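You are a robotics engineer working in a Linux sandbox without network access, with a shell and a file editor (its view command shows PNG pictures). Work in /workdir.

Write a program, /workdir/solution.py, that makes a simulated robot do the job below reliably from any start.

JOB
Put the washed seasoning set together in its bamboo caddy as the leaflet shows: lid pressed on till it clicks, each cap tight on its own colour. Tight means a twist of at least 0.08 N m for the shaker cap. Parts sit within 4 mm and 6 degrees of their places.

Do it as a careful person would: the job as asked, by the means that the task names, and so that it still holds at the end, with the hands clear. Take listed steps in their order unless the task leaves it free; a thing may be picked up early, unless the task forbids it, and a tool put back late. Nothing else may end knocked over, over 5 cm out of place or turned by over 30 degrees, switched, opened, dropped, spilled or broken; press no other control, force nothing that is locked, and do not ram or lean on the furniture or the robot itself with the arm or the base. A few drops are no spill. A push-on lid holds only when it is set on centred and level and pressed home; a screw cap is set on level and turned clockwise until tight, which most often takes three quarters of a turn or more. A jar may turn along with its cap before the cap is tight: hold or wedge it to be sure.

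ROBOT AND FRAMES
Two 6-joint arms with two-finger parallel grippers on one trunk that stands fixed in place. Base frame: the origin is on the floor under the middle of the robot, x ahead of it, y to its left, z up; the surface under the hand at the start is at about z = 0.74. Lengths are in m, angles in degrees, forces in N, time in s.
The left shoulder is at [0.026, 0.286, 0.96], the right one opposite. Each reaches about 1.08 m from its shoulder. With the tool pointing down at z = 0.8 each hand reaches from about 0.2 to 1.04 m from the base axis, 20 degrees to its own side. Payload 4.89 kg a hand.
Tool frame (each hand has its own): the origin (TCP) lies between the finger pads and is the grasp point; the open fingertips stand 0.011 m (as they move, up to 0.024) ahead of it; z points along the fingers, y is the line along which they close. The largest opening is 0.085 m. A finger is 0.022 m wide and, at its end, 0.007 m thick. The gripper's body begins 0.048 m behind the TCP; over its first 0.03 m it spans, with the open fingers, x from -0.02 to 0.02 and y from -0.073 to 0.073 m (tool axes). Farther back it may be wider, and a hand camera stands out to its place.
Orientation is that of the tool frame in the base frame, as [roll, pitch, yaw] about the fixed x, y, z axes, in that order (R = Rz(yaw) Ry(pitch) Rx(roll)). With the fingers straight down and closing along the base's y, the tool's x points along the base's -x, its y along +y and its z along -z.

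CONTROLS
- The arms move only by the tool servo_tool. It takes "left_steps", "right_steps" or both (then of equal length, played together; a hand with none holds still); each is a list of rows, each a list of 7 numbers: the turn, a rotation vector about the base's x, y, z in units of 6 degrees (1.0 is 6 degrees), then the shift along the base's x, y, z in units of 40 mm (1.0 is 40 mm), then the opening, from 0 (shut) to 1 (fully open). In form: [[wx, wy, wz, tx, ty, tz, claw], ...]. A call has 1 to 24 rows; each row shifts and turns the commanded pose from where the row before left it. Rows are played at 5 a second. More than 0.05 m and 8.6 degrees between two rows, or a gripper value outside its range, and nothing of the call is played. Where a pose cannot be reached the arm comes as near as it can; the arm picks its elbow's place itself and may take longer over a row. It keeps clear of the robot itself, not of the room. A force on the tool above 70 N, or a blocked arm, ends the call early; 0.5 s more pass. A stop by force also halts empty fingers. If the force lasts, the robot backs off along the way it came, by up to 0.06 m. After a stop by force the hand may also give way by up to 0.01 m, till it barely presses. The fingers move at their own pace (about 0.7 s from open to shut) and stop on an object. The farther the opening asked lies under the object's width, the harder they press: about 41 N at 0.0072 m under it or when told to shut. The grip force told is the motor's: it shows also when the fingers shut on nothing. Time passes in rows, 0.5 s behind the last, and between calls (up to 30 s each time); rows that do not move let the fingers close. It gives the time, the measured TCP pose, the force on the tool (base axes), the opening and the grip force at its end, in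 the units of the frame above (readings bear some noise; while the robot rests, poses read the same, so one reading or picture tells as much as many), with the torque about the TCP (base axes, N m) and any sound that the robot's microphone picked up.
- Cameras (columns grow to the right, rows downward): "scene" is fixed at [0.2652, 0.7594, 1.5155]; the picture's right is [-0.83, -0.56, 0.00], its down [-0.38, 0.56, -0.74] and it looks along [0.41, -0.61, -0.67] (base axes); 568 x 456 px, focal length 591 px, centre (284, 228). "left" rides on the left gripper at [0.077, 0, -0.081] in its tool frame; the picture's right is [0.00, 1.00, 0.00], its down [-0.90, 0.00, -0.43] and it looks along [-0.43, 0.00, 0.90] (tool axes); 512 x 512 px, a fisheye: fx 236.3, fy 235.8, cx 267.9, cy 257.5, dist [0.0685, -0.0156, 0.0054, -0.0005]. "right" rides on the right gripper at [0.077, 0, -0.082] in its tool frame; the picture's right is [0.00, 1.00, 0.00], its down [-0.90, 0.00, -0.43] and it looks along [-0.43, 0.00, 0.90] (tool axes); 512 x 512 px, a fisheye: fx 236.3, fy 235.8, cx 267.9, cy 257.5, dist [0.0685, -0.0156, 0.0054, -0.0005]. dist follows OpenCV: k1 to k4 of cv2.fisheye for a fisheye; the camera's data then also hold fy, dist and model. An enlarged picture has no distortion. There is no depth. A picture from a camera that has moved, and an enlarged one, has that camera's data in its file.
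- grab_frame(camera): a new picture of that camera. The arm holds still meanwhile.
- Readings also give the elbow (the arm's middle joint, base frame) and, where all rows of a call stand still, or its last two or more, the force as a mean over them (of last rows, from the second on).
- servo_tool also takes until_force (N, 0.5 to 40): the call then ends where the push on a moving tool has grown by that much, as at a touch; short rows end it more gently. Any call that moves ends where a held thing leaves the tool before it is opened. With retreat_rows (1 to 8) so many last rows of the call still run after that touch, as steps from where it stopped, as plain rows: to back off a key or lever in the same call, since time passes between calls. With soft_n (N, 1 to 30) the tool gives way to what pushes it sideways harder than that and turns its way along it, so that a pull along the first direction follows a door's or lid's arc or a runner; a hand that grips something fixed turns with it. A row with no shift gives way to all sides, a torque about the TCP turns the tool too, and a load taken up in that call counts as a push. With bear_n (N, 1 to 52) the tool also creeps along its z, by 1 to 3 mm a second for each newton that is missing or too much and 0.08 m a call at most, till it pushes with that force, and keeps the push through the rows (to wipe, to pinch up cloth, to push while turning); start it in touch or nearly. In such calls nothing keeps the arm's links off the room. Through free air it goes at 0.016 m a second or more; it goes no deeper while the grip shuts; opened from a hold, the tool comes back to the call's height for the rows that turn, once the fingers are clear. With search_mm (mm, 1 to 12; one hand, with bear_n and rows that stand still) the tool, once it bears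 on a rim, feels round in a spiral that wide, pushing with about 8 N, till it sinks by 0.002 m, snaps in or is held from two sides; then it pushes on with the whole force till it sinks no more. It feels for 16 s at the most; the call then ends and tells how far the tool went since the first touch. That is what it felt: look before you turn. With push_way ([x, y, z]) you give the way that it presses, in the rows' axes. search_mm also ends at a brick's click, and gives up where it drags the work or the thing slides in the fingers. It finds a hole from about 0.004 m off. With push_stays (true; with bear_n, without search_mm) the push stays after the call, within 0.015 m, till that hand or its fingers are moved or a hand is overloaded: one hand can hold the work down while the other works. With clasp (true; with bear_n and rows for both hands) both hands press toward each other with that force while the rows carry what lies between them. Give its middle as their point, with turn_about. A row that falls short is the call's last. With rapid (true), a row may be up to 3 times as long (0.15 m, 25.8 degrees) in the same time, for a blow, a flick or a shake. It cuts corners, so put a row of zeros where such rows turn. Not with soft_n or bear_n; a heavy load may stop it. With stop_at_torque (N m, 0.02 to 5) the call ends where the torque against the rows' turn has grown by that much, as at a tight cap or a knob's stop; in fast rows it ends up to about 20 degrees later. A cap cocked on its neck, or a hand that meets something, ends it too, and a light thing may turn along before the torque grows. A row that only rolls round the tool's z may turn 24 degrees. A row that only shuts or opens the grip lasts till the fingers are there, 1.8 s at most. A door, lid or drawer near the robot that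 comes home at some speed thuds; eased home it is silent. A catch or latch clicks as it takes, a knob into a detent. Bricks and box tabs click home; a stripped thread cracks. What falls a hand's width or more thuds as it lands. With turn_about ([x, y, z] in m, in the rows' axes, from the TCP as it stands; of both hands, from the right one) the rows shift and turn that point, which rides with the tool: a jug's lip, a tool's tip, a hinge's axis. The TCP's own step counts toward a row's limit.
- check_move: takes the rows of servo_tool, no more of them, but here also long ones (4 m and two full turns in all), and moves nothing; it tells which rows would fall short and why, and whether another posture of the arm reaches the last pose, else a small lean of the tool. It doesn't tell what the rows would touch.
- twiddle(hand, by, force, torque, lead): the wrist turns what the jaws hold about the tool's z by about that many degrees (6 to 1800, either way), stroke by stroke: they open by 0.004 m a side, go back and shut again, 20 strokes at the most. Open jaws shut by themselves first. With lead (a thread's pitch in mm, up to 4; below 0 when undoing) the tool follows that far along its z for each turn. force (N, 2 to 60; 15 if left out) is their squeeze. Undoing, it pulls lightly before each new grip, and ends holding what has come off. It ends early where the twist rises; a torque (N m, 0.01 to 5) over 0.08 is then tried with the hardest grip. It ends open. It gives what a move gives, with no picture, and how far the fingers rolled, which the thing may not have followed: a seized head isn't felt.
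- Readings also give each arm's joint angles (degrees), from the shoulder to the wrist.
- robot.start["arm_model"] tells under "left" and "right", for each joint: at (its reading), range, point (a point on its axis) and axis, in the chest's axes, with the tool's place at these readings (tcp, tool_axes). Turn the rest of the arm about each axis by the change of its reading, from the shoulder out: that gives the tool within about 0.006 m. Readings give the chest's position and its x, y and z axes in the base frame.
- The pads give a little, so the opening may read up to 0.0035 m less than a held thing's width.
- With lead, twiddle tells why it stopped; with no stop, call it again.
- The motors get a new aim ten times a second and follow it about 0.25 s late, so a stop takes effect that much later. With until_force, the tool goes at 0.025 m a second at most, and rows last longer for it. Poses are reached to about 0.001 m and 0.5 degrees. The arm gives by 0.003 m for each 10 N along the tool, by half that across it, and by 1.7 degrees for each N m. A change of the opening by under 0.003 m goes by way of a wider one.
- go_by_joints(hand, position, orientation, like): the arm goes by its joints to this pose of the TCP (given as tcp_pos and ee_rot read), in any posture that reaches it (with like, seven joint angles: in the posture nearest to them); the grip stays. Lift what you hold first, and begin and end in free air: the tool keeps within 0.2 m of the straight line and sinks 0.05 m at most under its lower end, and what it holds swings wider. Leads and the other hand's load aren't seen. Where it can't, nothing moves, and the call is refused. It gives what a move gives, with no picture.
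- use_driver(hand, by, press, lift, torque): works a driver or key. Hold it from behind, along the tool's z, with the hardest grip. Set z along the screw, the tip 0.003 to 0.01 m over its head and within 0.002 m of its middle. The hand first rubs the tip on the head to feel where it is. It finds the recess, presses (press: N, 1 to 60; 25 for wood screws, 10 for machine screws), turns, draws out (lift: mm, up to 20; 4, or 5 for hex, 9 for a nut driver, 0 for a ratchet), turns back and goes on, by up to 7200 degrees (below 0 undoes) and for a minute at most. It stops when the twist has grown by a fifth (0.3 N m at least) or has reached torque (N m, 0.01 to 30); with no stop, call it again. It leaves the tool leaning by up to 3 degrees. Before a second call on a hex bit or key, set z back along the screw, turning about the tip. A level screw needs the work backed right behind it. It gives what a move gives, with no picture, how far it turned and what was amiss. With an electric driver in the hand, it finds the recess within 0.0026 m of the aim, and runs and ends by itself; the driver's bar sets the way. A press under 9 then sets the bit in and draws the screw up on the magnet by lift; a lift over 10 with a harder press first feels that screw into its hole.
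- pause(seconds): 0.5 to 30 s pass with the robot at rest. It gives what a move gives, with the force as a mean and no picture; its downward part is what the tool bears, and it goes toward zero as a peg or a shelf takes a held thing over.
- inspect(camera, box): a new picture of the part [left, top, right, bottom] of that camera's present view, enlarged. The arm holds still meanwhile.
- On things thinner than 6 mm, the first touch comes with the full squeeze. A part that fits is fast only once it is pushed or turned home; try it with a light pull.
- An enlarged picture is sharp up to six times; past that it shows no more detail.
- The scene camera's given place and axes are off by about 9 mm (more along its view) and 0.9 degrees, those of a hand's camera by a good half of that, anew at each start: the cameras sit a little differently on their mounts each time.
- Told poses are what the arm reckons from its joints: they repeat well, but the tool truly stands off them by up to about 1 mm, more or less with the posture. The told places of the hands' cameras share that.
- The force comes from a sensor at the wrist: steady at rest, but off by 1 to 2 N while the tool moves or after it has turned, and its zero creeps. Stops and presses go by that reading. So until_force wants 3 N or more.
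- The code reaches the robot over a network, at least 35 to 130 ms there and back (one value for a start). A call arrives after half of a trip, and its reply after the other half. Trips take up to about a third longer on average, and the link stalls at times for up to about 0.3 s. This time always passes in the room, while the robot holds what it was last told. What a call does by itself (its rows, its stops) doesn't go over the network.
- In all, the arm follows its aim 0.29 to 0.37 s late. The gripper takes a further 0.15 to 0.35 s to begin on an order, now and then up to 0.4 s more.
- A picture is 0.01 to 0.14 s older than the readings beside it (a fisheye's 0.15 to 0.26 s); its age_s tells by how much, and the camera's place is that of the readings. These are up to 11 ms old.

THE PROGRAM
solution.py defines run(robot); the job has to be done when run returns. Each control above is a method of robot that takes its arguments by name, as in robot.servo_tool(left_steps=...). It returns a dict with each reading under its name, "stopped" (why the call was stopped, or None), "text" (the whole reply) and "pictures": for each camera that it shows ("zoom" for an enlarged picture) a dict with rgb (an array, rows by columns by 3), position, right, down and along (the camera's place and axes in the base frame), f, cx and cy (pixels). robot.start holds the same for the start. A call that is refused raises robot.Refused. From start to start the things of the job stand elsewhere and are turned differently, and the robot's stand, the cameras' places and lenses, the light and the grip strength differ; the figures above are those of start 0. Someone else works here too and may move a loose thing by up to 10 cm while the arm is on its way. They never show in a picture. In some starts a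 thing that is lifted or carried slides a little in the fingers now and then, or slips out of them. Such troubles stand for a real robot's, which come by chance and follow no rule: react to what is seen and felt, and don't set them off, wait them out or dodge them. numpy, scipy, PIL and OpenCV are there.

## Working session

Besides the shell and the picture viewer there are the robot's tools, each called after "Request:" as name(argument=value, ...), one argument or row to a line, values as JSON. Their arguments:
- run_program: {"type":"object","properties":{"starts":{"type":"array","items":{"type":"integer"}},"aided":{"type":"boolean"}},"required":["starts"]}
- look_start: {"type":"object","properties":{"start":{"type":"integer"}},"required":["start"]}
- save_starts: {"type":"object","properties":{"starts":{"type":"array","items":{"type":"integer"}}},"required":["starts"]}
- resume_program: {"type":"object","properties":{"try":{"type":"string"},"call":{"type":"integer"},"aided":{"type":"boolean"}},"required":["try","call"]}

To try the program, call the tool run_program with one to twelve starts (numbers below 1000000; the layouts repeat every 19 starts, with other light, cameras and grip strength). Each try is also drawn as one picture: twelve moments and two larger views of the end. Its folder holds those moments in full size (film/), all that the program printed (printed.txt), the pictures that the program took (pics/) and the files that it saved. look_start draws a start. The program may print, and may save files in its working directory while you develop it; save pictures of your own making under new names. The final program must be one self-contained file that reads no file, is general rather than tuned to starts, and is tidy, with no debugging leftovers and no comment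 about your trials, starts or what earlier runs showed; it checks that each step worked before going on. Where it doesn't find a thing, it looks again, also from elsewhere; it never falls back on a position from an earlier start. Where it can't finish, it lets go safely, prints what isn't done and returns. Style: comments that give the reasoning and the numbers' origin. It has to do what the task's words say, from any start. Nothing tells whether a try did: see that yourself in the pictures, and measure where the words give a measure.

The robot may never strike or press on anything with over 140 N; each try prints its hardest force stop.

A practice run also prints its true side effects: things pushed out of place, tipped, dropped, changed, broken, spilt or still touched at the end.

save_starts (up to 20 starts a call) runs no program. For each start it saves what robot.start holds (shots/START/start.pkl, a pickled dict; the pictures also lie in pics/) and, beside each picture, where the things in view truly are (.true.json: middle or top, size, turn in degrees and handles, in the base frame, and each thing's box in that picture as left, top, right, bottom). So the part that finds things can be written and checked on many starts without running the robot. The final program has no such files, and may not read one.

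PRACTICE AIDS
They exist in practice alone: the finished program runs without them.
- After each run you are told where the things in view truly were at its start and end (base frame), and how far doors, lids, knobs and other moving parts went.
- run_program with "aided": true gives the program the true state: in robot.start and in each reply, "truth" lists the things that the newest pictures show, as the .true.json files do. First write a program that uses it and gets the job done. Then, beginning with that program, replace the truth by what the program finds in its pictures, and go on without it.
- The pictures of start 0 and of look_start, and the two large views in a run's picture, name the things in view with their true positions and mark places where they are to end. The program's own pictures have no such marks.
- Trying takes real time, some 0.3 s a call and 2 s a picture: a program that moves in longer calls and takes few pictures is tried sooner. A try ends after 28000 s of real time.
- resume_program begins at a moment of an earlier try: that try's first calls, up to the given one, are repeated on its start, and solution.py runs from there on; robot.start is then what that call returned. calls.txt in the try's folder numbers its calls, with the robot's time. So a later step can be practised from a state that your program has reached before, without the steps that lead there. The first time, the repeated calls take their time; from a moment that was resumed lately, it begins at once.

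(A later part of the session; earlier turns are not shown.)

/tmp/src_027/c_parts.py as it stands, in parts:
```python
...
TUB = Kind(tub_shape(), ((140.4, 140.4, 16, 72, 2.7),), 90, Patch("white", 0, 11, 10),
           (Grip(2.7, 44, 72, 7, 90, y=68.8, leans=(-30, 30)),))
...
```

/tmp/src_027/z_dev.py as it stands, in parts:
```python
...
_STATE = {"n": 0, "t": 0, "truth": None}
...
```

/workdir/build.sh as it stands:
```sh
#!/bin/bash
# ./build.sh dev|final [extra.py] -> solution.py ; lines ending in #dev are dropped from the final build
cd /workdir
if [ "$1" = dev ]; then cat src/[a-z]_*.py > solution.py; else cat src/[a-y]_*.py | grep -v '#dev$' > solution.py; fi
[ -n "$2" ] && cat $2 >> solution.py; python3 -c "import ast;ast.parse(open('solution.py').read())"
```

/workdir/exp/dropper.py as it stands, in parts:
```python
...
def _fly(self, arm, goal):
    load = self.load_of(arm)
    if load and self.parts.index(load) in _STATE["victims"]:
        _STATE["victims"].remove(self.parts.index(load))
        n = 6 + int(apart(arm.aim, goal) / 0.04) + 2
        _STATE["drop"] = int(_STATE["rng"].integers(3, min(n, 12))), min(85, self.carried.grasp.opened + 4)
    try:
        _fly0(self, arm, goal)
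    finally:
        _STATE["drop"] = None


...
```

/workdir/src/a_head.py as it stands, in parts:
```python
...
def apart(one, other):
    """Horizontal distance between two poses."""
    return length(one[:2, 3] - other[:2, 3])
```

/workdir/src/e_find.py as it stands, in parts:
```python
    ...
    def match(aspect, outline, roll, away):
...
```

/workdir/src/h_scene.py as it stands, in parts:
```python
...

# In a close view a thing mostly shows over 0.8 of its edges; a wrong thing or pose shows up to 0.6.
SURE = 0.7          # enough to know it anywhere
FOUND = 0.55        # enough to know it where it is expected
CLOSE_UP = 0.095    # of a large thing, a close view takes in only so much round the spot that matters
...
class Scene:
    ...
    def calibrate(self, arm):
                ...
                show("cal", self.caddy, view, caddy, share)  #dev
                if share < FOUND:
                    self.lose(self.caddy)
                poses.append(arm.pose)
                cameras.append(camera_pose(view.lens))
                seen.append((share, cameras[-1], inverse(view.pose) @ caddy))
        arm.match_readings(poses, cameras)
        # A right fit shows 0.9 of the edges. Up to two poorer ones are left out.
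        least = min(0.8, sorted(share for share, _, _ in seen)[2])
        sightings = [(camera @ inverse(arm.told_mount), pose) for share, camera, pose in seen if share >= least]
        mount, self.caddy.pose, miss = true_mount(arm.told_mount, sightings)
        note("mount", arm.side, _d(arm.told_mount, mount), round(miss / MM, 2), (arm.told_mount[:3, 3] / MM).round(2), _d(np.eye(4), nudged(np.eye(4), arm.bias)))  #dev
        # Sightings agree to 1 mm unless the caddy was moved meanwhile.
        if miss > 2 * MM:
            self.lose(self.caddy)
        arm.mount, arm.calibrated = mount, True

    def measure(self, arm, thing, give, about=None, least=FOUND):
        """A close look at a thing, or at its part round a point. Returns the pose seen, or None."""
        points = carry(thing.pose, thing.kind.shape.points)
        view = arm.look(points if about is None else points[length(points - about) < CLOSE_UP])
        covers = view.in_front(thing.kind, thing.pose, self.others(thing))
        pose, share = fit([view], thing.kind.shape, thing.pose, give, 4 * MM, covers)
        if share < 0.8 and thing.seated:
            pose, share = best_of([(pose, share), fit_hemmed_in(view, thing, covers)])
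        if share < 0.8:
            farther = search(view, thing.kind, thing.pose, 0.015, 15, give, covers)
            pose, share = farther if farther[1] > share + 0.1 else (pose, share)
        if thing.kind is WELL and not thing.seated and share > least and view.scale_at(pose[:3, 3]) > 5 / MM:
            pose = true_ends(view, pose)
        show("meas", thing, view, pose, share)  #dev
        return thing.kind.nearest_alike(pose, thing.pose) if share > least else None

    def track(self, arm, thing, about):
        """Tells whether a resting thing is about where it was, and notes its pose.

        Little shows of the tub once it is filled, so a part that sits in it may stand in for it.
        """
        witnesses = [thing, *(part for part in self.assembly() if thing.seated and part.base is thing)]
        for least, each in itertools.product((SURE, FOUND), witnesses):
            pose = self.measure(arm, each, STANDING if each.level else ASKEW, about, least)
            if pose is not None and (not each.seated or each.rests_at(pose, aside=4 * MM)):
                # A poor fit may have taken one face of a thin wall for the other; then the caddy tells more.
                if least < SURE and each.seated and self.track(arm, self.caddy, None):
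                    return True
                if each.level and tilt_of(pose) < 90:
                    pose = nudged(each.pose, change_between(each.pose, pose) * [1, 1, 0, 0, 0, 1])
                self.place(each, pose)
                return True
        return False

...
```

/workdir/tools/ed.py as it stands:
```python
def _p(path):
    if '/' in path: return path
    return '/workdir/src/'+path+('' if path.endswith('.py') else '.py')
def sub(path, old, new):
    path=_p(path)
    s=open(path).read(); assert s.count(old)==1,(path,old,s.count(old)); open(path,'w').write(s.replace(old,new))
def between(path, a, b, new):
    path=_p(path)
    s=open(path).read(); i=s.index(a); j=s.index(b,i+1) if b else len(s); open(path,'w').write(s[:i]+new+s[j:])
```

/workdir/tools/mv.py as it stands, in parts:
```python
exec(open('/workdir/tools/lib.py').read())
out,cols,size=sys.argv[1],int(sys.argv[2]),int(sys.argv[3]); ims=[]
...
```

Request:
run_program(
  starts=[95,105,106,107,108,109,110,111,112,113,114,115],
)

```text
start 95: the program ran to its end; ended at 970 s after 525 calls; force stops 0; side effects: none; picture: runs/028_start95/film.png
truly, at the start (base frame, m): clear tub middle [0.802, 0.28, 0.776], turned 180.0 degrees; dipper well middle [0.622, -0.039, 0.763], turned 126.0 degrees; corner cup middle [0.564, -0.121, 0.765], turned 146.0 degrees; corner cup middle [0.642, -0.469, 0.765], turned -57.0 degrees; corner cup middle [0.73, -0.144, 0.765], turned 11.0 degrees; corner cup middle [0.951, -0.285, 0.765], turned -19.0 degrees; little dipper middle [0.611, 0.061, 0.77], turned 145.0 degrees; seal frame middle [0.627, 0.257, 0.745], turned -92.0 degrees; chilli shaker middle [0.632, -0.359, 0.78], turned 163.0 degrees; cumin shaker middle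 [0.761, -0.319, 0.78], turned 66.0 degrees; peppercorn shaker middle [0.684, -0.23, 0.78], turned -66.0 degrees; tub lid middle [0.719, 0.482, 0.756], turned -5.0 degrees; shaker cap middle [0.586, -0.21, 0.748], turned 61.0 degrees; shaker cap middle [0.603, 0.119, 0.748], turned 46.0 degrees; shaker cap middle [0.825, -0.202, 0.748], turned 31.0 degrees; bamboo caddy middle [0.79, 0.047, 0.752], turned -90.0 degrees
truly, at the end (base frame, m): clear tub middle [0.79, 0.085, 0.784], turned 180.0 degrees; dipper well middle [0.79, 0.085, 0.775], turned 179.0 degrees; corner cup middle [0.756, 0.052, 0.777], turned 179.0 degrees; corner cup middle [0.823, 0.051, 0.777], turned -90.0 degrees; corner cup middle [0.824, 0.117, 0.777], turned -1.0 degrees; corner cup middle [0.757, 0.119, 0.777], turned 89.0 degrees; little dipper middle [0.791, 0.085, 0.788], turned -91.0 degrees; seal frame middle [0.79, 0.085, 0.819], turned -91.0 degrees; chilli shaker middle [0.854, -0.037, 0.788], turned 180.0 degrees; cumin shaker middle [0.79, -0.037, 0.788], turned 89.0 degrees; peppercorn shaker middle [0.726, -0.037, 0.788], turned -90.0 degrees; tub lid middle [0.79, 0.085, 0.834], turned -1.0 degrees; shaker cap middle [0.854, -0.037, 0.825], turned -104.0 degrees; shaker cap middle [0.79, -0.037, 0.825], turned -149.0 degrees; shaker cap middle [0.726, -0.037, 0.825], turned -134.0 degrees
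Trouble: stopped in row 9 (left hand): the held thing left the tool; the commanded pose is now the measured one.
Trouble: the corner cup is not where it was.
Trouble: stopped in row 8 (left hand): the held thing left the tool; the commanded pose is now the measured one.

start 105: the program ran to its end; ended at 898 s after 487 calls; force stops 0; side effects: none; picture: runs/028_start105/film.png
truly, at the start (base frame, m): clear tub middle [0.864, 0.399, 0.776], turned -91.0 degrees; dipper well middle [0.931, 0.013, 0.763], turned 25.0 degrees; corner cup middle [0.931, -0.074, 0.765], turned -163.0 degrees; corner cup middle [0.752, -0.315, 0.765], turned -90.0 degrees; corner cup middle [0.806, -0.208, 0.765], turned -162.0 degrees; corner cup middle [0.687, -0.182, 0.765], turned 46.0 degrees; little dipper middle [0.653, 0.214, 0.77], turned -170.0 degrees; seal frame middle [0.687, 0.413, 0.745], turned 2.0 degrees; chilli shaker middle [0.562, -0.271, 0.78], turned 35.0 degrees; cumin shaker middle [0.568, -0.065, 0.78], turned -105.0 degrees; peppercorn shaker middle [0.616, 0.098, 0.78], turned -89.0 degrees; tub lid middle [0.659, 0.626, 0.756], turned -142.0 degrees; shaker cap middle [0.773, -0.093, 0.748], turned 42.0 degrees; shaker cap middle [0.933, -0.318, 0.748], turned 178.0 degrees; shaker cap middle [0.593, 0.184, 0.748], turned 18.0 degrees; bamboo caddy middle [0.79, 0.147, 0.752], turned -90.0 degrees
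truly, at the end (base frame, m): clear tub middle [0.791, 0.185, 0.784], turned -91.0 degrees; dipper well middle [0.791, 0.185, 0.775], turned -92.0 degrees; corner cup middle [0.824, 0.151, 0.777], turned -91.0 degrees; corner cup middle [0.758, 0.219, 0.777], turned 89.0 degrees; corner cup middle [0.758, 0.153, 0.777], turned 179.0 degrees; corner cup middle [0.825, 0.218, 0.777], turned -1.0 degrees; seal frame middle [0.791, 0.185, 0.819], turned 0.0 degrees; chilli shaker middle [0.853, 0.061, 0.788], turned 89.0 degrees; cumin shaker middle [0.789, 0.063, 0.788], turned -91.0 degrees; peppercorn shaker middle [0.725, 0.064, 0.788], turned -91.0 degrees; tub lid middle [0.791, 0.185, 0.834], turned 180.0 degrees; shaker cap middle [0.853, 0.061, 0.825], turned -124.0 degrees; shaker cap middle [0.789, 0.063, 0.825], turned 27.0 degrees; shaker cap middle [0.725, 0.064, 0.825], turned -174.0 degrees; bamboo caddy middle [0.79, 0.148, 0.752], turned -91.0 degrees

start 106: the program ran to its end; ended at 843 s after 468 calls; force stops 0; side effects: none; picture: runs/028_start106/film.png
truly, at the start (base frame, m): clear tub middle [0.8, 0.323, 0.776], turned -95.0 degrees; dipper well middle [0.582, 0.083, 0.763], turned 170.0 degrees; corner cup middle [0.822, -0.074, 0.765], turned -85.0 degrees; corner cup middle [0.931, -0.297, 0.765], turned -86.0 degrees; corner cup middle [0.616, -0.142, 0.765], turned 29.0 degrees; corner cup middle [0.555, -0.312, 0.765], turned 179.0 degrees; little dipper middle [0.558, -0.026, 0.77], turned 82.0 degrees; seal frame middle [0.604, 0.328, 0.745], turned -92.0 degrees; chilli shaker middle [1.01, -0.186, 0.78], turned 85.0 degrees; cumin shaker middle [0.652, -0.325, 0.78], turned 24.0 degrees; peppercorn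 shaker middle [0.846, -0.413, 0.78], turned 66.0 degrees; tub lid middle [0.814, 0.555, 0.756], turned -118.0 degrees; shaker cap middle [0.645, -0.012, 0.748], turned 63.0 degrees; shaker cap middle [0.735, -0.104, 0.748], turned -77.0 degrees; shaker cap middle [0.893, -0.15, 0.748], turned -9.0 degrees; bamboo caddy middle [0.79, 0.097, 0.752], turned -90.0 degrees
truly, at the end (base frame, m): clear tub middle [0.792, 0.135, 0.784], turned -92.0 degrees; dipper well middle [0.792, 0.134, 0.775], turned 179.0 degrees; corner cup middle [0.826, 0.167, 0.777], turned -2.0 degrees; corner cup middle [0.757, 0.102, 0.777], turned 179.0 degrees; corner cup middle [0.76, 0.167, 0.777], turned 88.0 degrees; corner cup middle [0.824, 0.1, 0.777], turned -92.0 degrees; little dipper middle [0.792, 0.135, 0.788], turned -91.0 degrees; seal frame middle [0.793, 0.135, 0.819], turned -92.0 degrees; chilli shaker middle [0.854, 0.012, 0.788], turned 88.0 degrees; cumin shaker middle [0.79, 0.013, 0.788], turned 89.0 degrees; peppercorn shaker middle [0.726, 0.014, 0.788], turned 88.0 degrees; tub lid middle [0.792, 0.135, 0.834], turned 178.0 degrees; shaker cap middle [0.854, 0.012, 0.825], turned -103.0 degrees; shaker cap middle [0.79, 0.013, 0.825], turned 102.0 degrees; shaker cap middle [0.726, 0.014, 0.825], turned -176.0 degrees

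start 107: the program ran to its end; ended at 899 s after 507 calls; force stops 0; side effects: none; picture: runs/028_start107/film.png
truly, at the start (base frame, m): clear tub middle [0.859, 0.317, 0.776], turned -56.0 degrees; dipper well middle [0.678, 0.033, 0.763], turned 56.0 degrees; corner cup middle [0.919, -0.16, 0.765], turned -127.0 degrees; corner cup middle [0.75, -0.471, 0.765], turned 47.0 degrees; corner cup middle [0.816, -0.164, 0.765], turned -174.0 degrees; corner cup middle [0.678, -0.156, 0.765], turned -98.0 degrees; little dipper middle [0.728, -0.28, 0.77], turned -133.0 degrees; seal frame middle [0.657, 0.338, 0.745], turned 74.0 degrees; chilli shaker middle [0.691, -0.374, 0.78], turned 101.0 degrees; cumin shaker middle [0.898, -0.43, 0.78], turned 71.0 degrees; peppercorn shaker middle [0.882, -0.337, 0.78], turned -156.0 degrees; tub lid middle [0.724, 0.555, 0.756], turned -178.0 degrees; shaker cap middle [0.629, -0.066, 0.748], turned -91.0 degrees; shaker cap middle [0.641, -0.269, 0.748], turned -46.0 degrees; shaker cap middle [0.814, -0.253, 0.748], turned 53.0 degrees; bamboo caddy middle [0.84, 0.047, 0.752], turned -90.0 degrees
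truly, at the end (base frame, m): clear tub middle [0.841, 0.084, 0.784], turned -90.0 degrees; dipper well middle [0.84, 0.083, 0.775], turned 90.0 degrees; corner cup middle [0.808, 0.05, 0.777], turned 180.0 degrees; corner cup middle [0.874, 0.117, 0.777], turned 0.0 degrees; corner cup middle [0.807, 0.117, 0.777], turned 90.0 degrees; corner cup middle [0.873, 0.05, 0.777], turned -90.0 degrees; little dipper middle [0.84, 0.084, 0.788], turned -90.0 degrees; seal frame middle [0.84, 0.083, 0.819], turned 90.0 degrees; chilli shaker middle [0.903, -0.039, 0.788], turned 90.0 degrees; cumin shaker middle [0.84, -0.038, 0.788], turned 90.0 degrees; peppercorn shaker middle [0.775, -0.038, 0.788], turned -90.0 degrees; tub lid middle [0.841, 0.084, 0.834], turned 180.0 degrees; shaker cap middle [0.903, -0.039, 0.825], turned 88.0 degrees; shaker cap middle [0.84, -0.038, 0.825], turned 148.0 degrees; shaker cap middle [0.775, -0.038, 0.825], turned -113.0 degrees

start 108: the program ran to its end; ended at 899 s after 470 calls; force stops 0; side effects: none; picture: runs/028_start108/film.png
truly, at the start (base frame, m): clear tub middle [0.787, 0.264, 0.776], turned 90.0 degrees; dipper well middle [0.62, -0.031, 0.763], turned -172.0 degrees; corner cup middle [0.858, -0.14, 0.765], turned -120.0 degrees; corner cup middle [0.801, -0.443, 0.765], turned -78.0 degrees; corner cup middle [0.628, 0.056, 0.765], turned -73.0 degrees; corner cup middle [0.737, -0.228, 0.765], turned 135.0 degrees; little dipper middle [0.59, -0.153, 0.77], turned 170.0 degrees; seal frame middle [0.603, 0.278, 0.745], turned 76.0 degrees; chilli shaker middle [0.618, -0.345, 0.78], turned -73.0 degrees; cumin shaker middle [0.636, -0.095, 0.78], turned -104.0 degrees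; peppercorn shaker middle [0.712, -0.385, 0.78], turned -88.0 degrees; tub lid middle [0.925, 0.47, 0.756], turned 94.0 degrees; shaker cap middle [0.722, -0.127, 0.748], turned 132.0 degrees; shaker cap middle [0.899, -0.33, 0.748], turned -103.0 degrees; shaker cap middle [0.637, -0.452, 0.748], turned -119.0 degrees; bamboo caddy middle [0.79, 0.047, 0.752], turned -90.0 degrees
truly, at the end (base frame, m): clear tub middle [0.791, 0.085, 0.784], turned 89.0 degrees; dipper well middle [0.791, 0.085, 0.775], turned 179.0 degrees; corner cup middle [0.757, 0.053, 0.777], turned 179.0 degrees; corner cup middle [0.824, 0.052, 0.777], turned -90.0 degrees; corner cup middle [0.825, 0.118, 0.777], turned -1.0 degrees; corner cup middle [0.759, 0.12, 0.777], turned 89.0 degrees; little dipper middle [0.791, 0.086, 0.788], turned -91.0 degrees; seal frame middle [0.791, 0.085, 0.819], turned 89.0 degrees; chilli shaker middle [0.855, -0.037, 0.788], turned -90.0 degrees; cumin shaker middle [0.791, -0.036, 0.788], turned -90.0 degrees; peppercorn shaker middle [0.727, -0.036, 0.788], turned -90.0 degrees; tub lid middle [0.791, 0.085, 0.834], turned 89.0 degrees; shaker cap middle [0.855, -0.037, 0.825], turned -47.0 degrees; shaker cap middle [0.791, -0.036, 0.825], turned 92.0 degrees; shaker cap middle [0.727, -0.036, 0.825], turned 91.0 degrees

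start 109: the program ran to its end; ended at 922 s after 494 calls; force stops 0; side effects: none; picture: runs/028_start109/film.png
truly, at the start (base frame, m): clear tub middle [0.869, 0.379, 0.776], turned 82.0 degrees; dipper well middle [0.656, 0.079, 0.763], turned -164.0 degrees; corner cup middle [0.734, -0.043, 0.765], turned 172.0 degrees; corner cup middle [0.634, -0.364, 0.765], turned -56.0 degrees; corner cup middle [0.949, -0.149, 0.765], turned -76.0 degrees; corner cup middle [0.793, -0.222, 0.765], turned 99.0 degrees; little dipper middle [0.642, 0.015, 0.77], turned 126.0 degrees; seal frame middle [0.627, 0.361, 0.745], turned -86.0 degrees; chilli shaker middle [0.636, -0.179, 0.78], turned 7.0 degrees; cumin shaker middle [0.59, -0.054, 0.78], turned 169.0 degrees; peppercorn shaker middle [0.773, -0.123, 0.78], turned -15.0 degrees; tub lid middle [0.68, 0.591, 0.756], turned -105.0 degrees; shaker cap middle [0.708, -0.118, 0.748], turned -16.0 degrees; shaker cap middle [0.602, 0.174, 0.748], turned -106.0 degrees; shaker cap middle [0.576, 0.022, 0.748], turned 175.0 degrees; bamboo caddy middle [0.79, 0.147, 0.752], turned -90.0 degrees
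truly, at the end (base frame, m): clear tub middle [0.792, 0.186, 0.784], turned 90.0 degrees; corner cup middle [0.758, 0.152, 0.777], turned 180.0 degrees; corner cup middle [0.825, 0.152, 0.777], turned -90.0 degrees; corner cup middle [0.825, 0.219, 0.777], turned 0.0 degrees; corner cup middle [0.758, 0.219, 0.777], turned 90.0 degrees; seal frame middle [0.792, 0.186, 0.819], turned -90.0 degrees; chilli shaker middle [0.855, 0.062, 0.788], turned -1.0 degrees; cumin shaker middle [0.791, 0.062, 0.788], turned 179.0 degrees; peppercorn shaker middle [0.727, 0.063, 0.788], turned 0.0 degrees; tub lid middle [0.792, 0.186, 0.834], turned 180.0 degrees; shaker cap middle [0.855, 0.062, 0.825], turned 178.0 degrees; shaker cap middle [0.791, 0.062, 0.825], turned 59.0 degrees; shaker cap middle [0.727, 0.063, 0.825], turned -5.0 degrees; bamboo caddy middle [0.791, 0.148, 0.752], turned -90.0 degrees
Trouble: the corner cup is not where it was.

start 110: the program ran to its end; ended at 1017 s after 541 calls; force stops 0; side effects: none; picture: runs/028_start110/film.png
truly, at the start (base frame, m): clear tub middle [0.915, 0.333, 0.776], turned -14.0 degrees; dipper well middle [0.725, 0.164, 0.763], turned -163.0 degrees; corner cup middle [0.804, -0.202, 0.765], turned -176.0 degrees; corner cup middle [0.734, 0.025, 0.765], turned -23.0 degrees; corner cup middle [0.733, -0.105, 0.765], turned 73.0 degrees; corner cup middle [0.765, -0.418, 0.765], turned 156.0 degrees; little dipper middle [1.043, -0.051, 0.77], turned -61.0 degrees; seal frame middle [0.72, 0.314, 0.745], turned -97.0 degrees; chilli shaker middle [1.003, -0.308, 0.78], turned -12.0 degrees; cumin shaker middle [0.919, -0.223, 0.78], turned 21.0 degrees; peppercorn shaker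 middle [0.675, -0.294, 0.78], turned 132.0 degrees; tub lid middle [0.796, 0.556, 0.756], turned 26.0 degrees; shaker cap middle [0.898, -0.069, 0.748], turned 118.0 degrees; shaker cap middle [0.717, -0.215, 0.748], turned -14.0 degrees; shaker cap middle [0.788, -0.301, 0.748], turned 43.0 degrees; bamboo caddy middle [0.89, 0.097, 0.752], turned -90.0 degrees
truly, at the end (base frame, m): clear tub middle [0.889, 0.134, 0.784], turned -1.0 degrees; dipper well middle [0.889, 0.134, 0.775], turned 179.0 degrees; corner cup middle [0.855, 0.102, 0.777], turned 179.0 degrees; corner cup middle [0.857, 0.169, 0.777], turned 89.0 degrees; corner cup middle [0.922, 0.1, 0.777], turned -91.0 degrees; corner cup middle [0.923, 0.168, 0.777], turned -1.0 degrees; little dipper middle [0.889, 0.135, 0.788], turned -91.0 degrees; seal frame middle [0.889, 0.135, 0.819], turned -91.0 degrees; chilli shaker middle [0.953, 0.013, 0.788], turned -1.0 degrees; cumin shaker middle [0.889, 0.013, 0.788], turned 89.0 degrees; peppercorn shaker middle [0.825, 0.013, 0.788], turned 179.0 degrees; tub lid middle [0.889, 0.134, 0.834], turned -1.0 degrees; shaker cap middle [0.953, 0.013, 0.825], turned -63.0 degrees; shaker cap middle [0.889, 0.013, 0.825], turned -179.0 degrees; shaker cap middle [0.825, 0.013, 0.825], turned -122.0 degrees

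start 111: the program ran to its end; ended at 948 s after 529 calls; force stops 0; side effects: none; picture: runs/028_start111/film.png
truly, at the start (base frame, m): clear tub middle [0.884, 0.3, 0.776], turned 113.0 degrees; dipper well middle [0.612, -0.107, 0.763], turned -21.0 degrees; corner cup middle [0.967, -0.141, 0.765], turned -91.0 degrees; corner cup middle [0.901, -0.441, 0.765], turned 46.0 degrees; corner cup middle [0.866, -0.194, 0.765], turned 96.0 degrees; corner cup middle [0.925, -0.315, 0.765], turned -150.0 degrees; little dipper middle [0.753, -0.151, 0.77], turned -34.0 degrees; seal frame middle [0.655, 0.27, 0.745], turned -95.0 degrees; chilli shaker middle [0.789, -0.223, 0.78], turned -172.0 degrees; cumin shaker middle [0.699, -0.117, 0.78], turned -96.0 degrees; peppercorn shaker middle [0.776, -0.312, 0.78], turned -163.0 degrees; tub lid middle [0.749, 0.499, 0.756], turned 22.0 degrees; shaker cap middle [0.646, -0.204, 0.748], turned -34.0 degrees; shaker cap middle [0.721, -0.239, 0.748], turned 116.0 degrees; shaker cap middle [0.621, 0.151, 0.748], turned -35.0 degrees; bamboo caddy middle [0.84, 0.047, 0.752], turned -90.0 degrees
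truly, at the end (base frame, m): clear tub middle [0.842, 0.085, 0.784], turned 89.0 degrees; dipper well middle [0.842, 0.085, 0.775], turned 0.0 degrees; corner cup middle [0.876, 0.118, 0.777], turned 0.0 degrees; corner cup middle [0.809, 0.119, 0.777], turned 90.0 degrees; corner cup middle [0.808, 0.052, 0.777], turned 180.0 degrees; corner cup middle [0.875, 0.051, 0.777], turned -91.0 degrees; little dipper middle [0.842, 0.085, 0.788], turned -90.0 degrees; seal frame middle [0.842, 0.086, 0.819], turned -91.0 degrees; chilli shaker middle [0.904, -0.038, 0.788], turned 180.0 degrees; cumin shaker middle [0.84, -0.038, 0.788], turned -91.0 degrees; peppercorn shaker middle [0.776, -0.037, 0.788], turned 180.0 degrees; tub lid middle [0.842, 0.085, 0.834], turned 0.0 degrees; shaker cap middle [0.904, -0.038, 0.825], turned 160.0 degrees; shaker cap middle [0.84, -0.038, 0.825], turned -50.0 degrees; shaker cap middle [0.776, -0.037, 0.825], turned 130.0 degrees

start 112: the program ran to its end; ended at 900 s after 498 calls; force stops 0; side effects: none; picture: runs/028_start112/film.png
truly, at the start (base frame, m): clear tub middle [0.805, 0.296, 0.776], turned 79.0 degrees; dipper well middle [0.615, 0.124, 0.763], turned 105.0 degrees; corner cup middle [0.631, -0.022, 0.765], turned -83.0 degrees; corner cup middle [0.833, -0.348, 0.765], turned 116.0 degrees; corner cup middle [0.622, -0.117, 0.765], turned -165.0 degrees; corner cup middle [0.561, -0.284, 0.765], turned 17.0 degrees; little dipper middle [0.932, 0.125, 0.77], turned 165.0 degrees; seal frame middle [0.619, 0.293, 0.745], turned -79.0 degrees; chilli shaker middle [0.716, -0.403, 0.78], turned -68.0 degrees; cumin shaker middle [0.742, -0.224, 0.78], turned -122.0 degrees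; peppercorn shaker middle [0.839, -0.229, 0.78], turned -89.0 degrees; tub lid middle [0.772, 0.493, 0.756], turned -146.0 degrees; shaker cap middle [0.721, -0.327, 0.748], turned -109.0 degrees; shaker cap middle [0.633, 0.055, 0.748], turned -84.0 degrees; shaker cap middle [0.537, -0.121, 0.748], turned -128.0 degrees; bamboo caddy middle [0.79, 0.047, 0.752], turned -90.0 degrees
truly, at the end (base frame, m): clear tub middle [0.792, 0.085, 0.784], turned 90.0 degrees; dipper well middle [0.791, 0.085, 0.775], turned 89.0 degrees; corner cup middle [0.825, 0.052, 0.777], turned -90.0 degrees; corner cup middle [0.758, 0.052, 0.777], turned 179.0 degrees; corner cup middle [0.825, 0.118, 0.777], turned 0.0 degrees; corner cup middle [0.759, 0.119, 0.777], turned 89.0 degrees; little dipper middle [0.791, 0.086, 0.788], turned -91.0 degrees; seal frame middle [0.792, 0.086, 0.819], turned -90.0 degrees; chilli shaker middle [0.855, -0.038, 0.788], turned 0.0 degrees; cumin shaker middle [0.79, -0.037, 0.788], turned -89.0 degrees; peppercorn shaker middle [0.727, -0.038, 0.788], turned -90.0 degrees; tub lid middle [0.792, 0.085, 0.834], turned -180.0 degrees; shaker cap middle [0.855, -0.038, 0.825], turned 84.0 degrees; shaker cap middle [0.79, -0.037, 0.825], turned 96.0 degrees; shaker cap middle [0.727, -0.038, 0.825], turned 67.0 degrees

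start 113: the program ran to its end; ended at 925 s after 519 calls; force stops 0; side effects: none; picture: runs/028_start113/film.png
truly, at the start (base frame, m): clear tub middle [0.921, 0.341, 0.776], turned 178.0 degrees; dipper well middle [0.655, 0.464, 0.763], turned -100.0 degrees; corner cup middle [0.922, -0.129, 0.765], turned 108.0 degrees; corner cup middle [0.762, -0.304, 0.765], turned 12.0 degrees; corner cup middle [1.034, -0.307, 0.765], turned -161.0 degrees; corner cup middle [0.875, -0.264, 0.765], turned -25.0 degrees; little dipper middle [0.594, 0.101, 0.77], turned 28.0 degrees; seal frame middle [0.717, 0.337, 0.745], turned -87.0 degrees; chilli shaker middle [0.714, -0.078, 0.78], turned 140.0 degrees; cumin shaker middle [0.729, -0.189, 0.78], turned -178.0 degrees; peppercorn shaker middle [0.627, -0.208, 0.78], turned -129.0 degrees; tub lid middle [0.787, 0.585, 0.756], turned -163.0 degrees; shaker cap middle [0.662, 0.017, 0.748], turned -24.0 degrees; shaker cap middle [0.795, -0.165, 0.748], turned 169.0 degrees; shaker cap middle [0.66, 0.117, 0.748], turned -94.0 degrees
truly, at the end (base frame, m): clear tub middle [0.841, 0.137, 0.784], turned 179.0 degrees; corner cup middle [0.808, 0.171, 0.777], turned 88.0 degrees; corner cup middle [0.873, 0.103, 0.777], turned -91.0 degrees; corner cup middle [0.875, 0.169, 0.777], turned -2.0 degrees; corner cup middle [0.807, 0.104, 0.777], turned 179.0 degrees; seal frame middle [0.841, 0.137, 0.819], turned -91.0 degrees; chilli shaker middle [0.904, 0.012, 0.788], turned 178.0 degrees; cumin shaker middle [0.84, 0.014, 0.788], turned 178.0 degrees; peppercorn shaker middle [0.776, 0.015, 0.788], turned -92.0 degrees; tub lid middle [0.841, 0.137, 0.834], turned 178.0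 degrees; shaker cap middle [0.904, 0.012, 0.825], turned 154.0 degrees; shaker cap middle [0.84, 0.014, 0.825], turned 2.0 degrees; shaker cap middle [0.776, 0.015, 0.825], turned 70.0 degrees

start 114: the program ran to its end; ended at 978 s after 534 calls; force stops 0; side effects: none; picture: runs/028_start114/film.png
truly, at the start (base frame, m): clear tub middle [0.802, 0.28, 0.776], turned 180.0 degrees; dipper well middle [0.622, -0.039, 0.763], turned 126.0 degrees; corner cup middle [0.564, -0.121, 0.765], turned 146.0 degrees; corner cup middle [0.642, -0.469, 0.765], turned -57.0 degrees; corner cup middle [0.73, -0.144, 0.765], turned 11.0 degrees; corner cup middle [0.951, -0.285, 0.765], turned -19.0 degrees; little dipper middle [0.611, 0.061, 0.77], turned 145.0 degrees; seal frame middle [0.627, 0.257, 0.745], turned -92.0 degrees; chilli shaker middle [0.632, -0.359, 0.78], turned 163.0 degrees; cumin shaker middle [0.761, -0.319, 0.78], turned 66.0 degrees; peppercorn shaker middle [0.684, -0.23, 0.78], turned -66.0 degrees; tub lid middle [0.719, 0.482, 0.756], turned -5.0 degrees; shaker cap middle [0.586, -0.21, 0.748], turned 61.0 degrees; shaker cap middle [0.603, 0.119, 0.748], turned 46.0 degrees; shaker cap middle [0.825, -0.202, 0.748], turned 31.0 degrees; bamboo caddy middle [0.79, 0.047, 0.752], turned -90.0 degrees
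truly, at the end (base frame, m): clear tub middle [0.792, 0.085, 0.784], turned 180.0 degrees; corner cup middle [0.759, 0.053, 0.777], turned 179.0 degrees; corner cup middle [0.825, 0.051, 0.777], turned -90.0 degrees; corner cup middle [0.826, 0.118, 0.777], turned 0.0 degrees; little dipper middle [0.792, 0.086, 0.788], turned -91.0 degrees; seal frame middle [0.793, 0.086, 0.819], turned -90.0 degrees; chilli shaker middle [0.854, -0.038, 0.788], turned 179.0 degrees; cumin shaker middle [0.79, -0.037, 0.788], turned 89.0 degrees; peppercorn shaker middle [0.726, -0.036, 0.788], turned -91.0 degrees; tub lid middle [0.792, 0.085, 0.834], turned -90.0 degrees; shaker cap middle [0.854, -0.038, 0.825], turned -104.0 degrees; shaker cap middle [0.79, -0.037, 0.825], turned -150.0 degrees; shaker cap middle [0.726, -0.036, 0.825], turned -151.0 degrees
Trouble: stopped in row 9 (left hand): the held thing left the tool; the commanded pose is now the measured one.
Trouble: stopped in row 15 (right hand): the held thing left the tool; the commanded pose is now the measured one.

start 115: the program ran to its end; ended at 901 s after 502 calls; force stops 0; side effects: none; picture: runs/028_start115/film.png
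truly, at the start (base frame, m): clear tub middle [0.921, 0.353, 0.776], turned -94.0 degrees; dipper well middle [0.584, 0.167, 0.763], turned -106.0 degrees; corner cup middle [0.925, -0.094, 0.765], turned -70.0 degrees; corner cup middle [1.048, -0.206, 0.765], turned 155.0 degrees; corner cup middle [0.659, -0.27, 0.765], turned 137.0 degrees; corner cup middle [0.801, -0.179, 0.765], turned -109.0 degrees; little dipper middle [0.731, -0.069, 0.77], turned -88.0 degrees; seal frame middle [0.723, 0.334, 0.745], turned 83.0 degrees; chilli shaker middle [0.719, -0.411, 0.78], turned -102.0 degrees; cumin shaker middle [0.866, -0.304, 0.78], turned 119.0 degrees; peppercorn shaker middle [0.871, -0.397, 0.78], turned 109.0 degrees; tub lid middle [0.721, 0.521, 0.756], turned -77.0 degrees; shaker cap middle [0.636, -0.064, 0.748], turned 18.0 degrees; shaker cap middle [0.881, -0.221, 0.748], turned 5.0 degrees; shaker cap middle [0.67, 0.134, 0.748], turned -172.0 degrees; bamboo caddy middle [0.84, 0.097, 0.752], turned -90.0 degrees
truly, at the end (base frame, m): clear tub middle [0.84, 0.135, 0.784], turned -91.0 degrees; corner cup middle [0.805, 0.103, 0.777], turned 179.0 degrees; corner cup middle [0.806, 0.169, 0.777], turned 90.0 degrees; corner cup middle [0.872, 0.101, 0.777], turned -90.0 degrees; corner cup middle [0.873, 0.169, 0.777], turned -1.0 degrees; seal frame middle [0.84, 0.136, 0.819], turned 89.0 degrees; chilli shaker middle [0.904, 0.013, 0.788], turned -90.0 degrees; cumin shaker middle [0.84, 0.013, 0.788], turned -180.0 degrees; peppercorn shaker middle [0.776, 0.013, 0.788], turned 179.0 degrees; tub lid middle [0.84, 0.135, 0.834], turned -91.0 degrees; shaker cap middle [0.904, 0.013, 0.825], turned -149.0 degrees; shaker cap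 middle [0.84, 0.013, 0.825], turned -161.0 degrees; shaker cap middle [0.776, 0.013, 0.825], turned -9.0 degrees
```

```bash
cd /workdir; python3 tools/sum.py 028 | cut -c1-600; awk '/PLAN yellow cap/{f=1} /PLAN red cap/{f=0} f' runs/028_start106/log.txt | cut -c1-170; grep -ih "crack" runs/02*/log.txt | head -3
```

```text
028_start105 turns 543.8 543.1 543.8 | 301:down 1 True | v87 held yellow shaker 0.84 [-0.1 0.1 6. -0.1 -0.2 -0.1]
028_start106 turns 544.6 544.6 544.0 | 186:down 1 True
028_start107 turns 544.5 543.1 544.0 | 
028_start108 turns 544.5 542.9 544.6 | 
028_start109 turns 543.8 542.7 542.9 | v49 meas corner cup 0.00 [0. 0. 0. 0. 0. 0.] | v50 meas corner cup 0.00 [0. 0. 0. 0. 0. 0.] | 148:T(the corner cup is not where it was) | REC corner cup [ 0.743 -0.289  0.765] 0.0
028_start110 turns 543.6 544.8 545.3 | 168:down 1 True | 235:down 1 True
028_start111 turns 545.1 544.3 544.5 | 285:down 1 True | 288:down 2 True | 291:down 3 True | 294:down 4 True | 297:down 5 True | v84 held lid 0.67 F [ 0.1 -0. 0.1 -0.1 0.1 -0. ]
028_start112 turns 544.5 547.3 545.2 | 131:down 1 True | 215:down 1 True | v94 held yellow shaker 0.88 [-0.8 0. 2.6 -0. -0.4 -0.1]
028_start113 turns 543.6 542.8 544.9 | 
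028_start114 turns 543.5 543.8 542.6 | v66 meas tub 0.41 [-2.3 -1.3 -0.1 -0. -0. -0.7] | v70 held dipper 0.65 [ 0.1 0.4 -0.1 -0.2 0. 0. ] | v77 meas tub 0.29 [ 2.2 -10.2 0.1 -0. -0. -4.9] | 274:T(row 9 (left hand): the held thing left the tool) | REC lid [0.721 0.491 0.756] 0.0 | v97 held red shaker 0.94 [-0.1 1. 4.5 0.1 0. 0.1] | 376:thud | 376:T(row 15 (right hand): the held thing left the tool) | REC green cap [ 0.772 -0.145  0.748] 0.0 | v105 held green cap 0.94 [-0.5 0.8 -3.1 0.2 -0.2 0. ]
028_start115 turns 545.0 543.5 547.2 | v62 held corner cup 0.92 [-0.5 0.4 4.8 -0.1 -0.8 -0.3] | v82 held green shaker 0.95 [-0.2 0.5 3. 0.1 0.1 -0.2] | 365:down 1 True
028_start95 turns 544.1 544.9 547.6 | 101:T(row 9 (left hand): the held thing left the tool) | REC tub [0.802 0.319 0.776] 0.0 | v60 meas corner cup 0.07 [ 1.5 -0.9 0. 0. 0. 0. ] | v61 meas corner cup 0.06 [ 0.7 -0.1 0. 0. 0. 0.1] | 194:T(the corner cup is not where it was) | REC corner cup [ 0.609 -0.095  0.765] 0.0 | 294:T(row 8 (left hand): the held thing left the tool) | REC lid [0.72  0.483 0.756] 0.0
[372 636s] PLAN yellow cap right 0 37 True 6
[376 647s]   v95 meas yellow cap 1.00  [ 0.6  2.7  0.3 -0.  -0.   0.3]
[379 652s] grip 36.3 26.9 [0.1 0.6 0.8]
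[380 653s] byway [[0.74, -0.1], [0.79, -0.05], [0.79, 0.01], [0.79, 0.01]] 0.53 0.51
[383 658s]   v96 held yellow cap 0.89  [-0.3  1.3 -0.6  0.1 -0.1  0. ]
[384 658s]   v97 meas yellow shaker 0.93  [ 0.1  0.8  0.1 -0.   0.  -0.7]
[386 661s] down 0 True [ 0.2  0.8  4.9  0.  -0.2  0. ] [-0.1 -0.6  0.4]
[386 661s] slid 0.2
[387 664s] screw 90.0 [-0.9 -0.5 -0.5] [ 1.3 -4.6  3.9] -0.02 36.3 False
[388 667s] screw 165.0 [-1.2  0.2 -1.2] [ 0.  -4.8  5.8] -0.02 36.3 False
[391 680s]   open [-1.2  1.3 -2.7] 1.2
[393 682s] regrip [-0.1  0.7 -1.6] [ 1.3  5.  -1.6] 0.05
[394 686s] screw 255.0 [ 0.3  0.4 -2. ] [-0.5 -3.1  0.4] 0.0 36.7 False
[395 689s] screw 345.0 [-0.3 -0.7 -2.8] [-2.1 -3.4  3.8] -0.02 36.7 False
[396 692s] screw 435.0 [-0.5 -0.3 -3.8] [ 0.5 -3.1  3.9] -0.02 36.7 False
[397 694s] screw 487.5 [-0.2  0.  -4.1] [ 0.  -3.   4.2] 0.03 36.7 False
[400 706s]   open [-0.5  0.9 -5. ] 3.7
[402 709s] regrip [-0.4  0.8 -3.7] [ 1.2  5.3 -0.7] 0.11
[403 711s] screw 510.0 [-0.2  0.6 -3.9] [ 0.1 -1.   3.1] 0.03 36.7 False
[404 712s] screw 509.0 [-0.2  0.6 -4. ] [-0.3 -0.2  3.2] -0.03 36.7 False
[405 719s] screw 539.0 [-0.1  0.7 -4.1] [ 0.1 -1.2  0.1] 0.14 36.7 False
[406 720s] screw 538.0 [-0.1  0.7 -4.1] [-0.3 -0.5 -0.1] -0.01 36.7 False
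[407 722s]    ! servo_tool ['stopped in row 7 (right hand): the torque grew by the amount asked; the commanded pose is now the measured one']
[407 722s] screw 543.8 [ 0.1  0.4 -4.1] [ 0.  -0.3  0.3] 0.01 36.7 True
[408 724s] screw 542.8 [ 0.1  0.3 -4.1] [ 0.  -0.9  0.1] -0.01 36.7 False
[409 725s]    ! servo_tool ['stopped in row 4 (right hand): the torque grew by the amount asked; the commanded pose is now the measured one']
[409 725s] screw 544.6 [-0.1  0.3 -4.2] [-0.2  0.3  0.2] -0.01 36.7 True
[414 730s]   v98 meas yellow cap 1.00  [ 0.1 -0.6  0.4  0.   0.   0.1]
```

```bash
cd /workdir; awk '/PLAN seal frame/{f=1} /PLAN lid/{f=0} f' runs/028_start111/log.txt | cut -c1-150;  grep -B8 -A4 "down 3" runs/027_start89/log.txt | cut -c1-150; cat /tmp/hops.py | head -30
```

```text
[268 472s] PLAN seal frame left 0 10 True 3
[272 478s]   v74 meas seal frame 0.85  [ 0.3  0.3  0.2 -0.   0.   0.1]
[275 483s] grip 9.5 36.1 [-1.1  0.   0.3]
[276 484s] byway [[0.66, 0.27], [0.73, 0.27], [0.84, 0.09], [0.84, 0.09]] 1.78 1.64
[279 490s]   v75 held seal frame 0.96 F [0.3 0.1 0.3 0.  0.  0.2]
[280 490s]   v76 meas tub 0.73  [ 0.5  2.7 -0.3  0.  -0.  -0.1]
[282 493s] down 0 True [ 0.7 -0.5  5.1  0.3 -0.2  0.2] [0.3 0.7 0.4]
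[283 493s]   v77 held seal frame 0.94 F [-0.   0.1  0.3 -0.  -0.1 -0. ]
[285 496s] down 1 True [-0.8  0.3  5.2  0.   0.1 -0.3] [-0.8  0.1  0.6]
[286 496s]   v78 held seal frame 0.94 F [ 0.   0.2  0.4 -0.2 -0.1  0.1]
[288 498s] down 2 True [ 0.7  0.1  4.6  0.3 -0.1 -0. ] [-0.3 -0.2  0.8]
[289 498s]   v79 held seal frame 0.95 F [-0.  -0.1  0.3 -0.1 -0.1 -0. ]
[291 501s] down 3 True [-0.5  0.3  5.2 -0.3  0.   0. ] [-0.3 -0.8  0.7]
[292 501s]   v80 held seal frame 0.95 F [ 0.   0.1  0.1 -0.1 -0.   0. ]
[294 504s] down 4 True [-0.1  0.   5.3 -0.2 -0.   0.1] [-0.1  0.1  0.6]
[295 504s]   v81 held seal frame 0.94  [-0.   0.1  0.  -0.1  0.  -0. ]
[297 506s] down 5 True [-0.5 -0.9  2.4  0.1  0.1 -0.2] [0.5 0.3 0. ]
[301 511s]   v82 meas seal frame 0.84  [ 0.7 -1.3  0.3 -0.1 -0.1 -0.1]
[304 526s]   v87 held yellow shaker 0.97  [ 0.1  1.  -0.3  0.   0.3  0.2]
[305 526s]   v88 meas caddy 0.93  [ 0.3  0.4  0.4 -0.1  0.1 -0.3]
[307 530s] down 0 True [-0.4  0.4 13.2 -0.   0.2 -0.3] [-0.5  0.  -1.3]
[308 530s]   v89 held yellow shaker 0.97  [ 0.1 -0.   0.1  0.   0.1  0. ]
[310 532s] down 1 True [ 0.6  0.  13.2  0.2 -0.1 -0.3] [ 0.2  0.  -1.3]
[311 532s]   v90 held yellow shaker 0.98  [ 0.  0.  0. -0.  0. -0.]
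[313 535s] down 2 True [ 0.9  0.6 14.6 -0.  -0.3  0.3] [ 0.3  0.3 -0.9]
[314 535s]   v91 held yellow shaker 0.98  [-0. -0.  0.  0.  0.  0.]
[316 538s] down 3 True [-0.7 -0.9  0.5 -0.1  0.4  0.2] [0.1 0.1 0.8]
[320 543s]   v92 meas yellow shaker 0.95  [-0.3 -0.1 -0.  -0.1  0.3  0.1]
[320 543s] PLAN red shaker right 0 42 True 1
[326 553s]   v93 meas red shaker 0.94  [ 1.2  1.  -0.  -0.   0.1 -0.8]
[329 559s] grip 42.1 41.4 [ 0.1  0.6 -0.8]
import re,glob,collections
st=collections.defaultdict(list)
for f in sorted(glob.glob('runs/01[3-9]*/log.txt')):
    name=None;cur=[]
    def flush():
        if cur: st[name].append((f.split('/')[1].replace('_start',':'),list(cur)))
        cur.clear()
    for l in open(f):
        m=re.search(r'PLAN (.*) (left|right) (\S+) \S+ (True|False)',l)
        if m:
            flush(); name=re.sub('green |yellow |red ','',m[1]) if m[4]=='True' else 'table'
        m=re.search(r'down (\d+) (\w+) \[(.*?)\]',l)
        if m: cur.append(float(m[3].split()[2]))
    flush()
for n,v in st.items():
    print(n,len(v),sum(len(c)>1 for _,c in v),[(r,c) for r,c in v if len(c)>1])
print([c[0] for _,c in st['dipper well']])
```

```bash
cd /workdir; cat > /tmp/t.py <<'E'
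import re,glob,numpy as np,collections
rows=[]; hops=collections.defaultdict(list)
for f in sorted(glob.glob('runs/019*/log.txt')+glob.glob('runs/02[5-9]*/log.txt')+glob.glob('runs/03*/log.txt')):
    for blk in open(f).read().split('PLAN ')[1:]:
        m=re.match(r'(.*) (left|right) (\S+) \S+ (True|False)',blk)
        if m[4]!='True': continue
        n=len(re.findall(r'\] down ',blk))
        if not n: continue
        name=re.sub('green |yellow |red ','',m[1]); hops[name].append(n-1)
        t=re.findall(r'meas tub (\S+) F? \[(.*?)\]',blk.split('] down ')[0])
        if t and name!='tub': rows.append((float(t[-1][0]),np.hypot(*np.array(t[-1][1].split(),float)[:2]),n-1,name))
for lo,hi in ((0,.7),(.7,.75),(.75,.8),(.8,.85),(.85,.9),(.9,1.1)):
    r=[x for x in rows if lo<=x[0]<hi]; o=np.array([x[1] for x in r])
    print(lo,len(r),'off med %.1f max %.1f n>2: %d'%(np.median(o),o.max(),(o>2).sum()),'hops',sorted([x[2] for x in r if x[2]]),collections.Counter(x[3] for x in r).most_common())
for k,v in hops.items(): print(k,sorted(collections.Counter(v).items()))
E
python3 /tmp/t.py
```

```text
0 7 off med 2.4 max 10.4 n>2: 4 hops [4] [('corner cup', 6), ('seal frame', 1)]
0.7 3 off med 2.2 max 2.7 n>2: 2 hops [5] [('corner cup', 2), ('seal frame', 1)]
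0.75 17 off med 2.0 max 3.7 n>2: 8 hops [1, 1] [('corner cup', 17)]
0.8 61 off med 1.2 max 4.2 n>2: 6 hops [1, 1] [('corner cup', 47), ('dipper well', 10), ('seal frame', 4)]
0.85 110 off med 0.8 max 3.4 n>2: 8 hops [1, 1, 1, 1, 1, 1, 1, 11] [('corner cup', 63), ('dipper well', 32), ('seal frame', 15)]
0.9 157 off med 0.9 max 3.3 n>2: 26 hops [1, 1, 1, 1] [('corner cup', 101), ('seal frame', 38), ('dipper well', 18)]
tub [(0, 59)]
dipper well [(0, 52), (1, 7), (11, 1)]
corner cup [(0, 227), (1, 8), (4, 1)]
dipper [(0, 59)]
seal frame [(0, 58), (5, 1)]
lid [(0, 59)]
shaker [(0, 165), (1, 6), (2, 1), (3, 1)]
cap [(0, 157), (1, 13), (2, 2)]
```

```bash
cd /workdir; cp -r src /tmp/src_028; cat > /tmp/e.py <<'E'
import sys; sys.path.insert(0,'/workdir/tools')
from ed import *
sub('h_scene','''# In a close view a thing mostly shows over 0.8 of its edges; a wrong thing or pose shows up to 0.6.
SURE = 0.7          # enough to know it anywhere
''','''# Shares of a thing's edges in a close view. Some other thing shows up to 0.6 of them.
EXACT = 0.8         # the usual least for the right pose; one that is 2 mm off shows less
SURE = 0.7          # enough to know it anywhere
''')
sub('h_scene','itertools.product((SURE, FOUND), witnesses)','itertools.product((EXACT, FOUND), witnesses)')
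sub('h_scene','if least < SURE and each.seated and self.track','if least < EXACT and each.kind is TUB and each.seated and self.track')
sub('h_scene','if share < 0.8 and thing.seated:','if share < EXACT and thing.seated:')
sub('h_scene','''        if share < 0.8:
            farther''','''        if share < EXACT:
            farther''')
sub('h_scene','least = min(0.8, sorted','least = min(EXACT, sorted')
sub('/workdir/exp/dropper.py','''        n = 6 + int(apart(arm.aim, goal) / 0.04) + 2
        _STATE["drop"] = int(_STATE["rng"].integers(3, min(n, 12)))''','''        n = 12 + int(apart(arm.aim, goal) / 0.04)
        _STATE["drop"] = int(_STATE["rng"].integers(8, min(n, 20)))''')
E
python3 /tmp/e.py; ./build.sh dev exp/dropper.py
```

```text
(no output)
```

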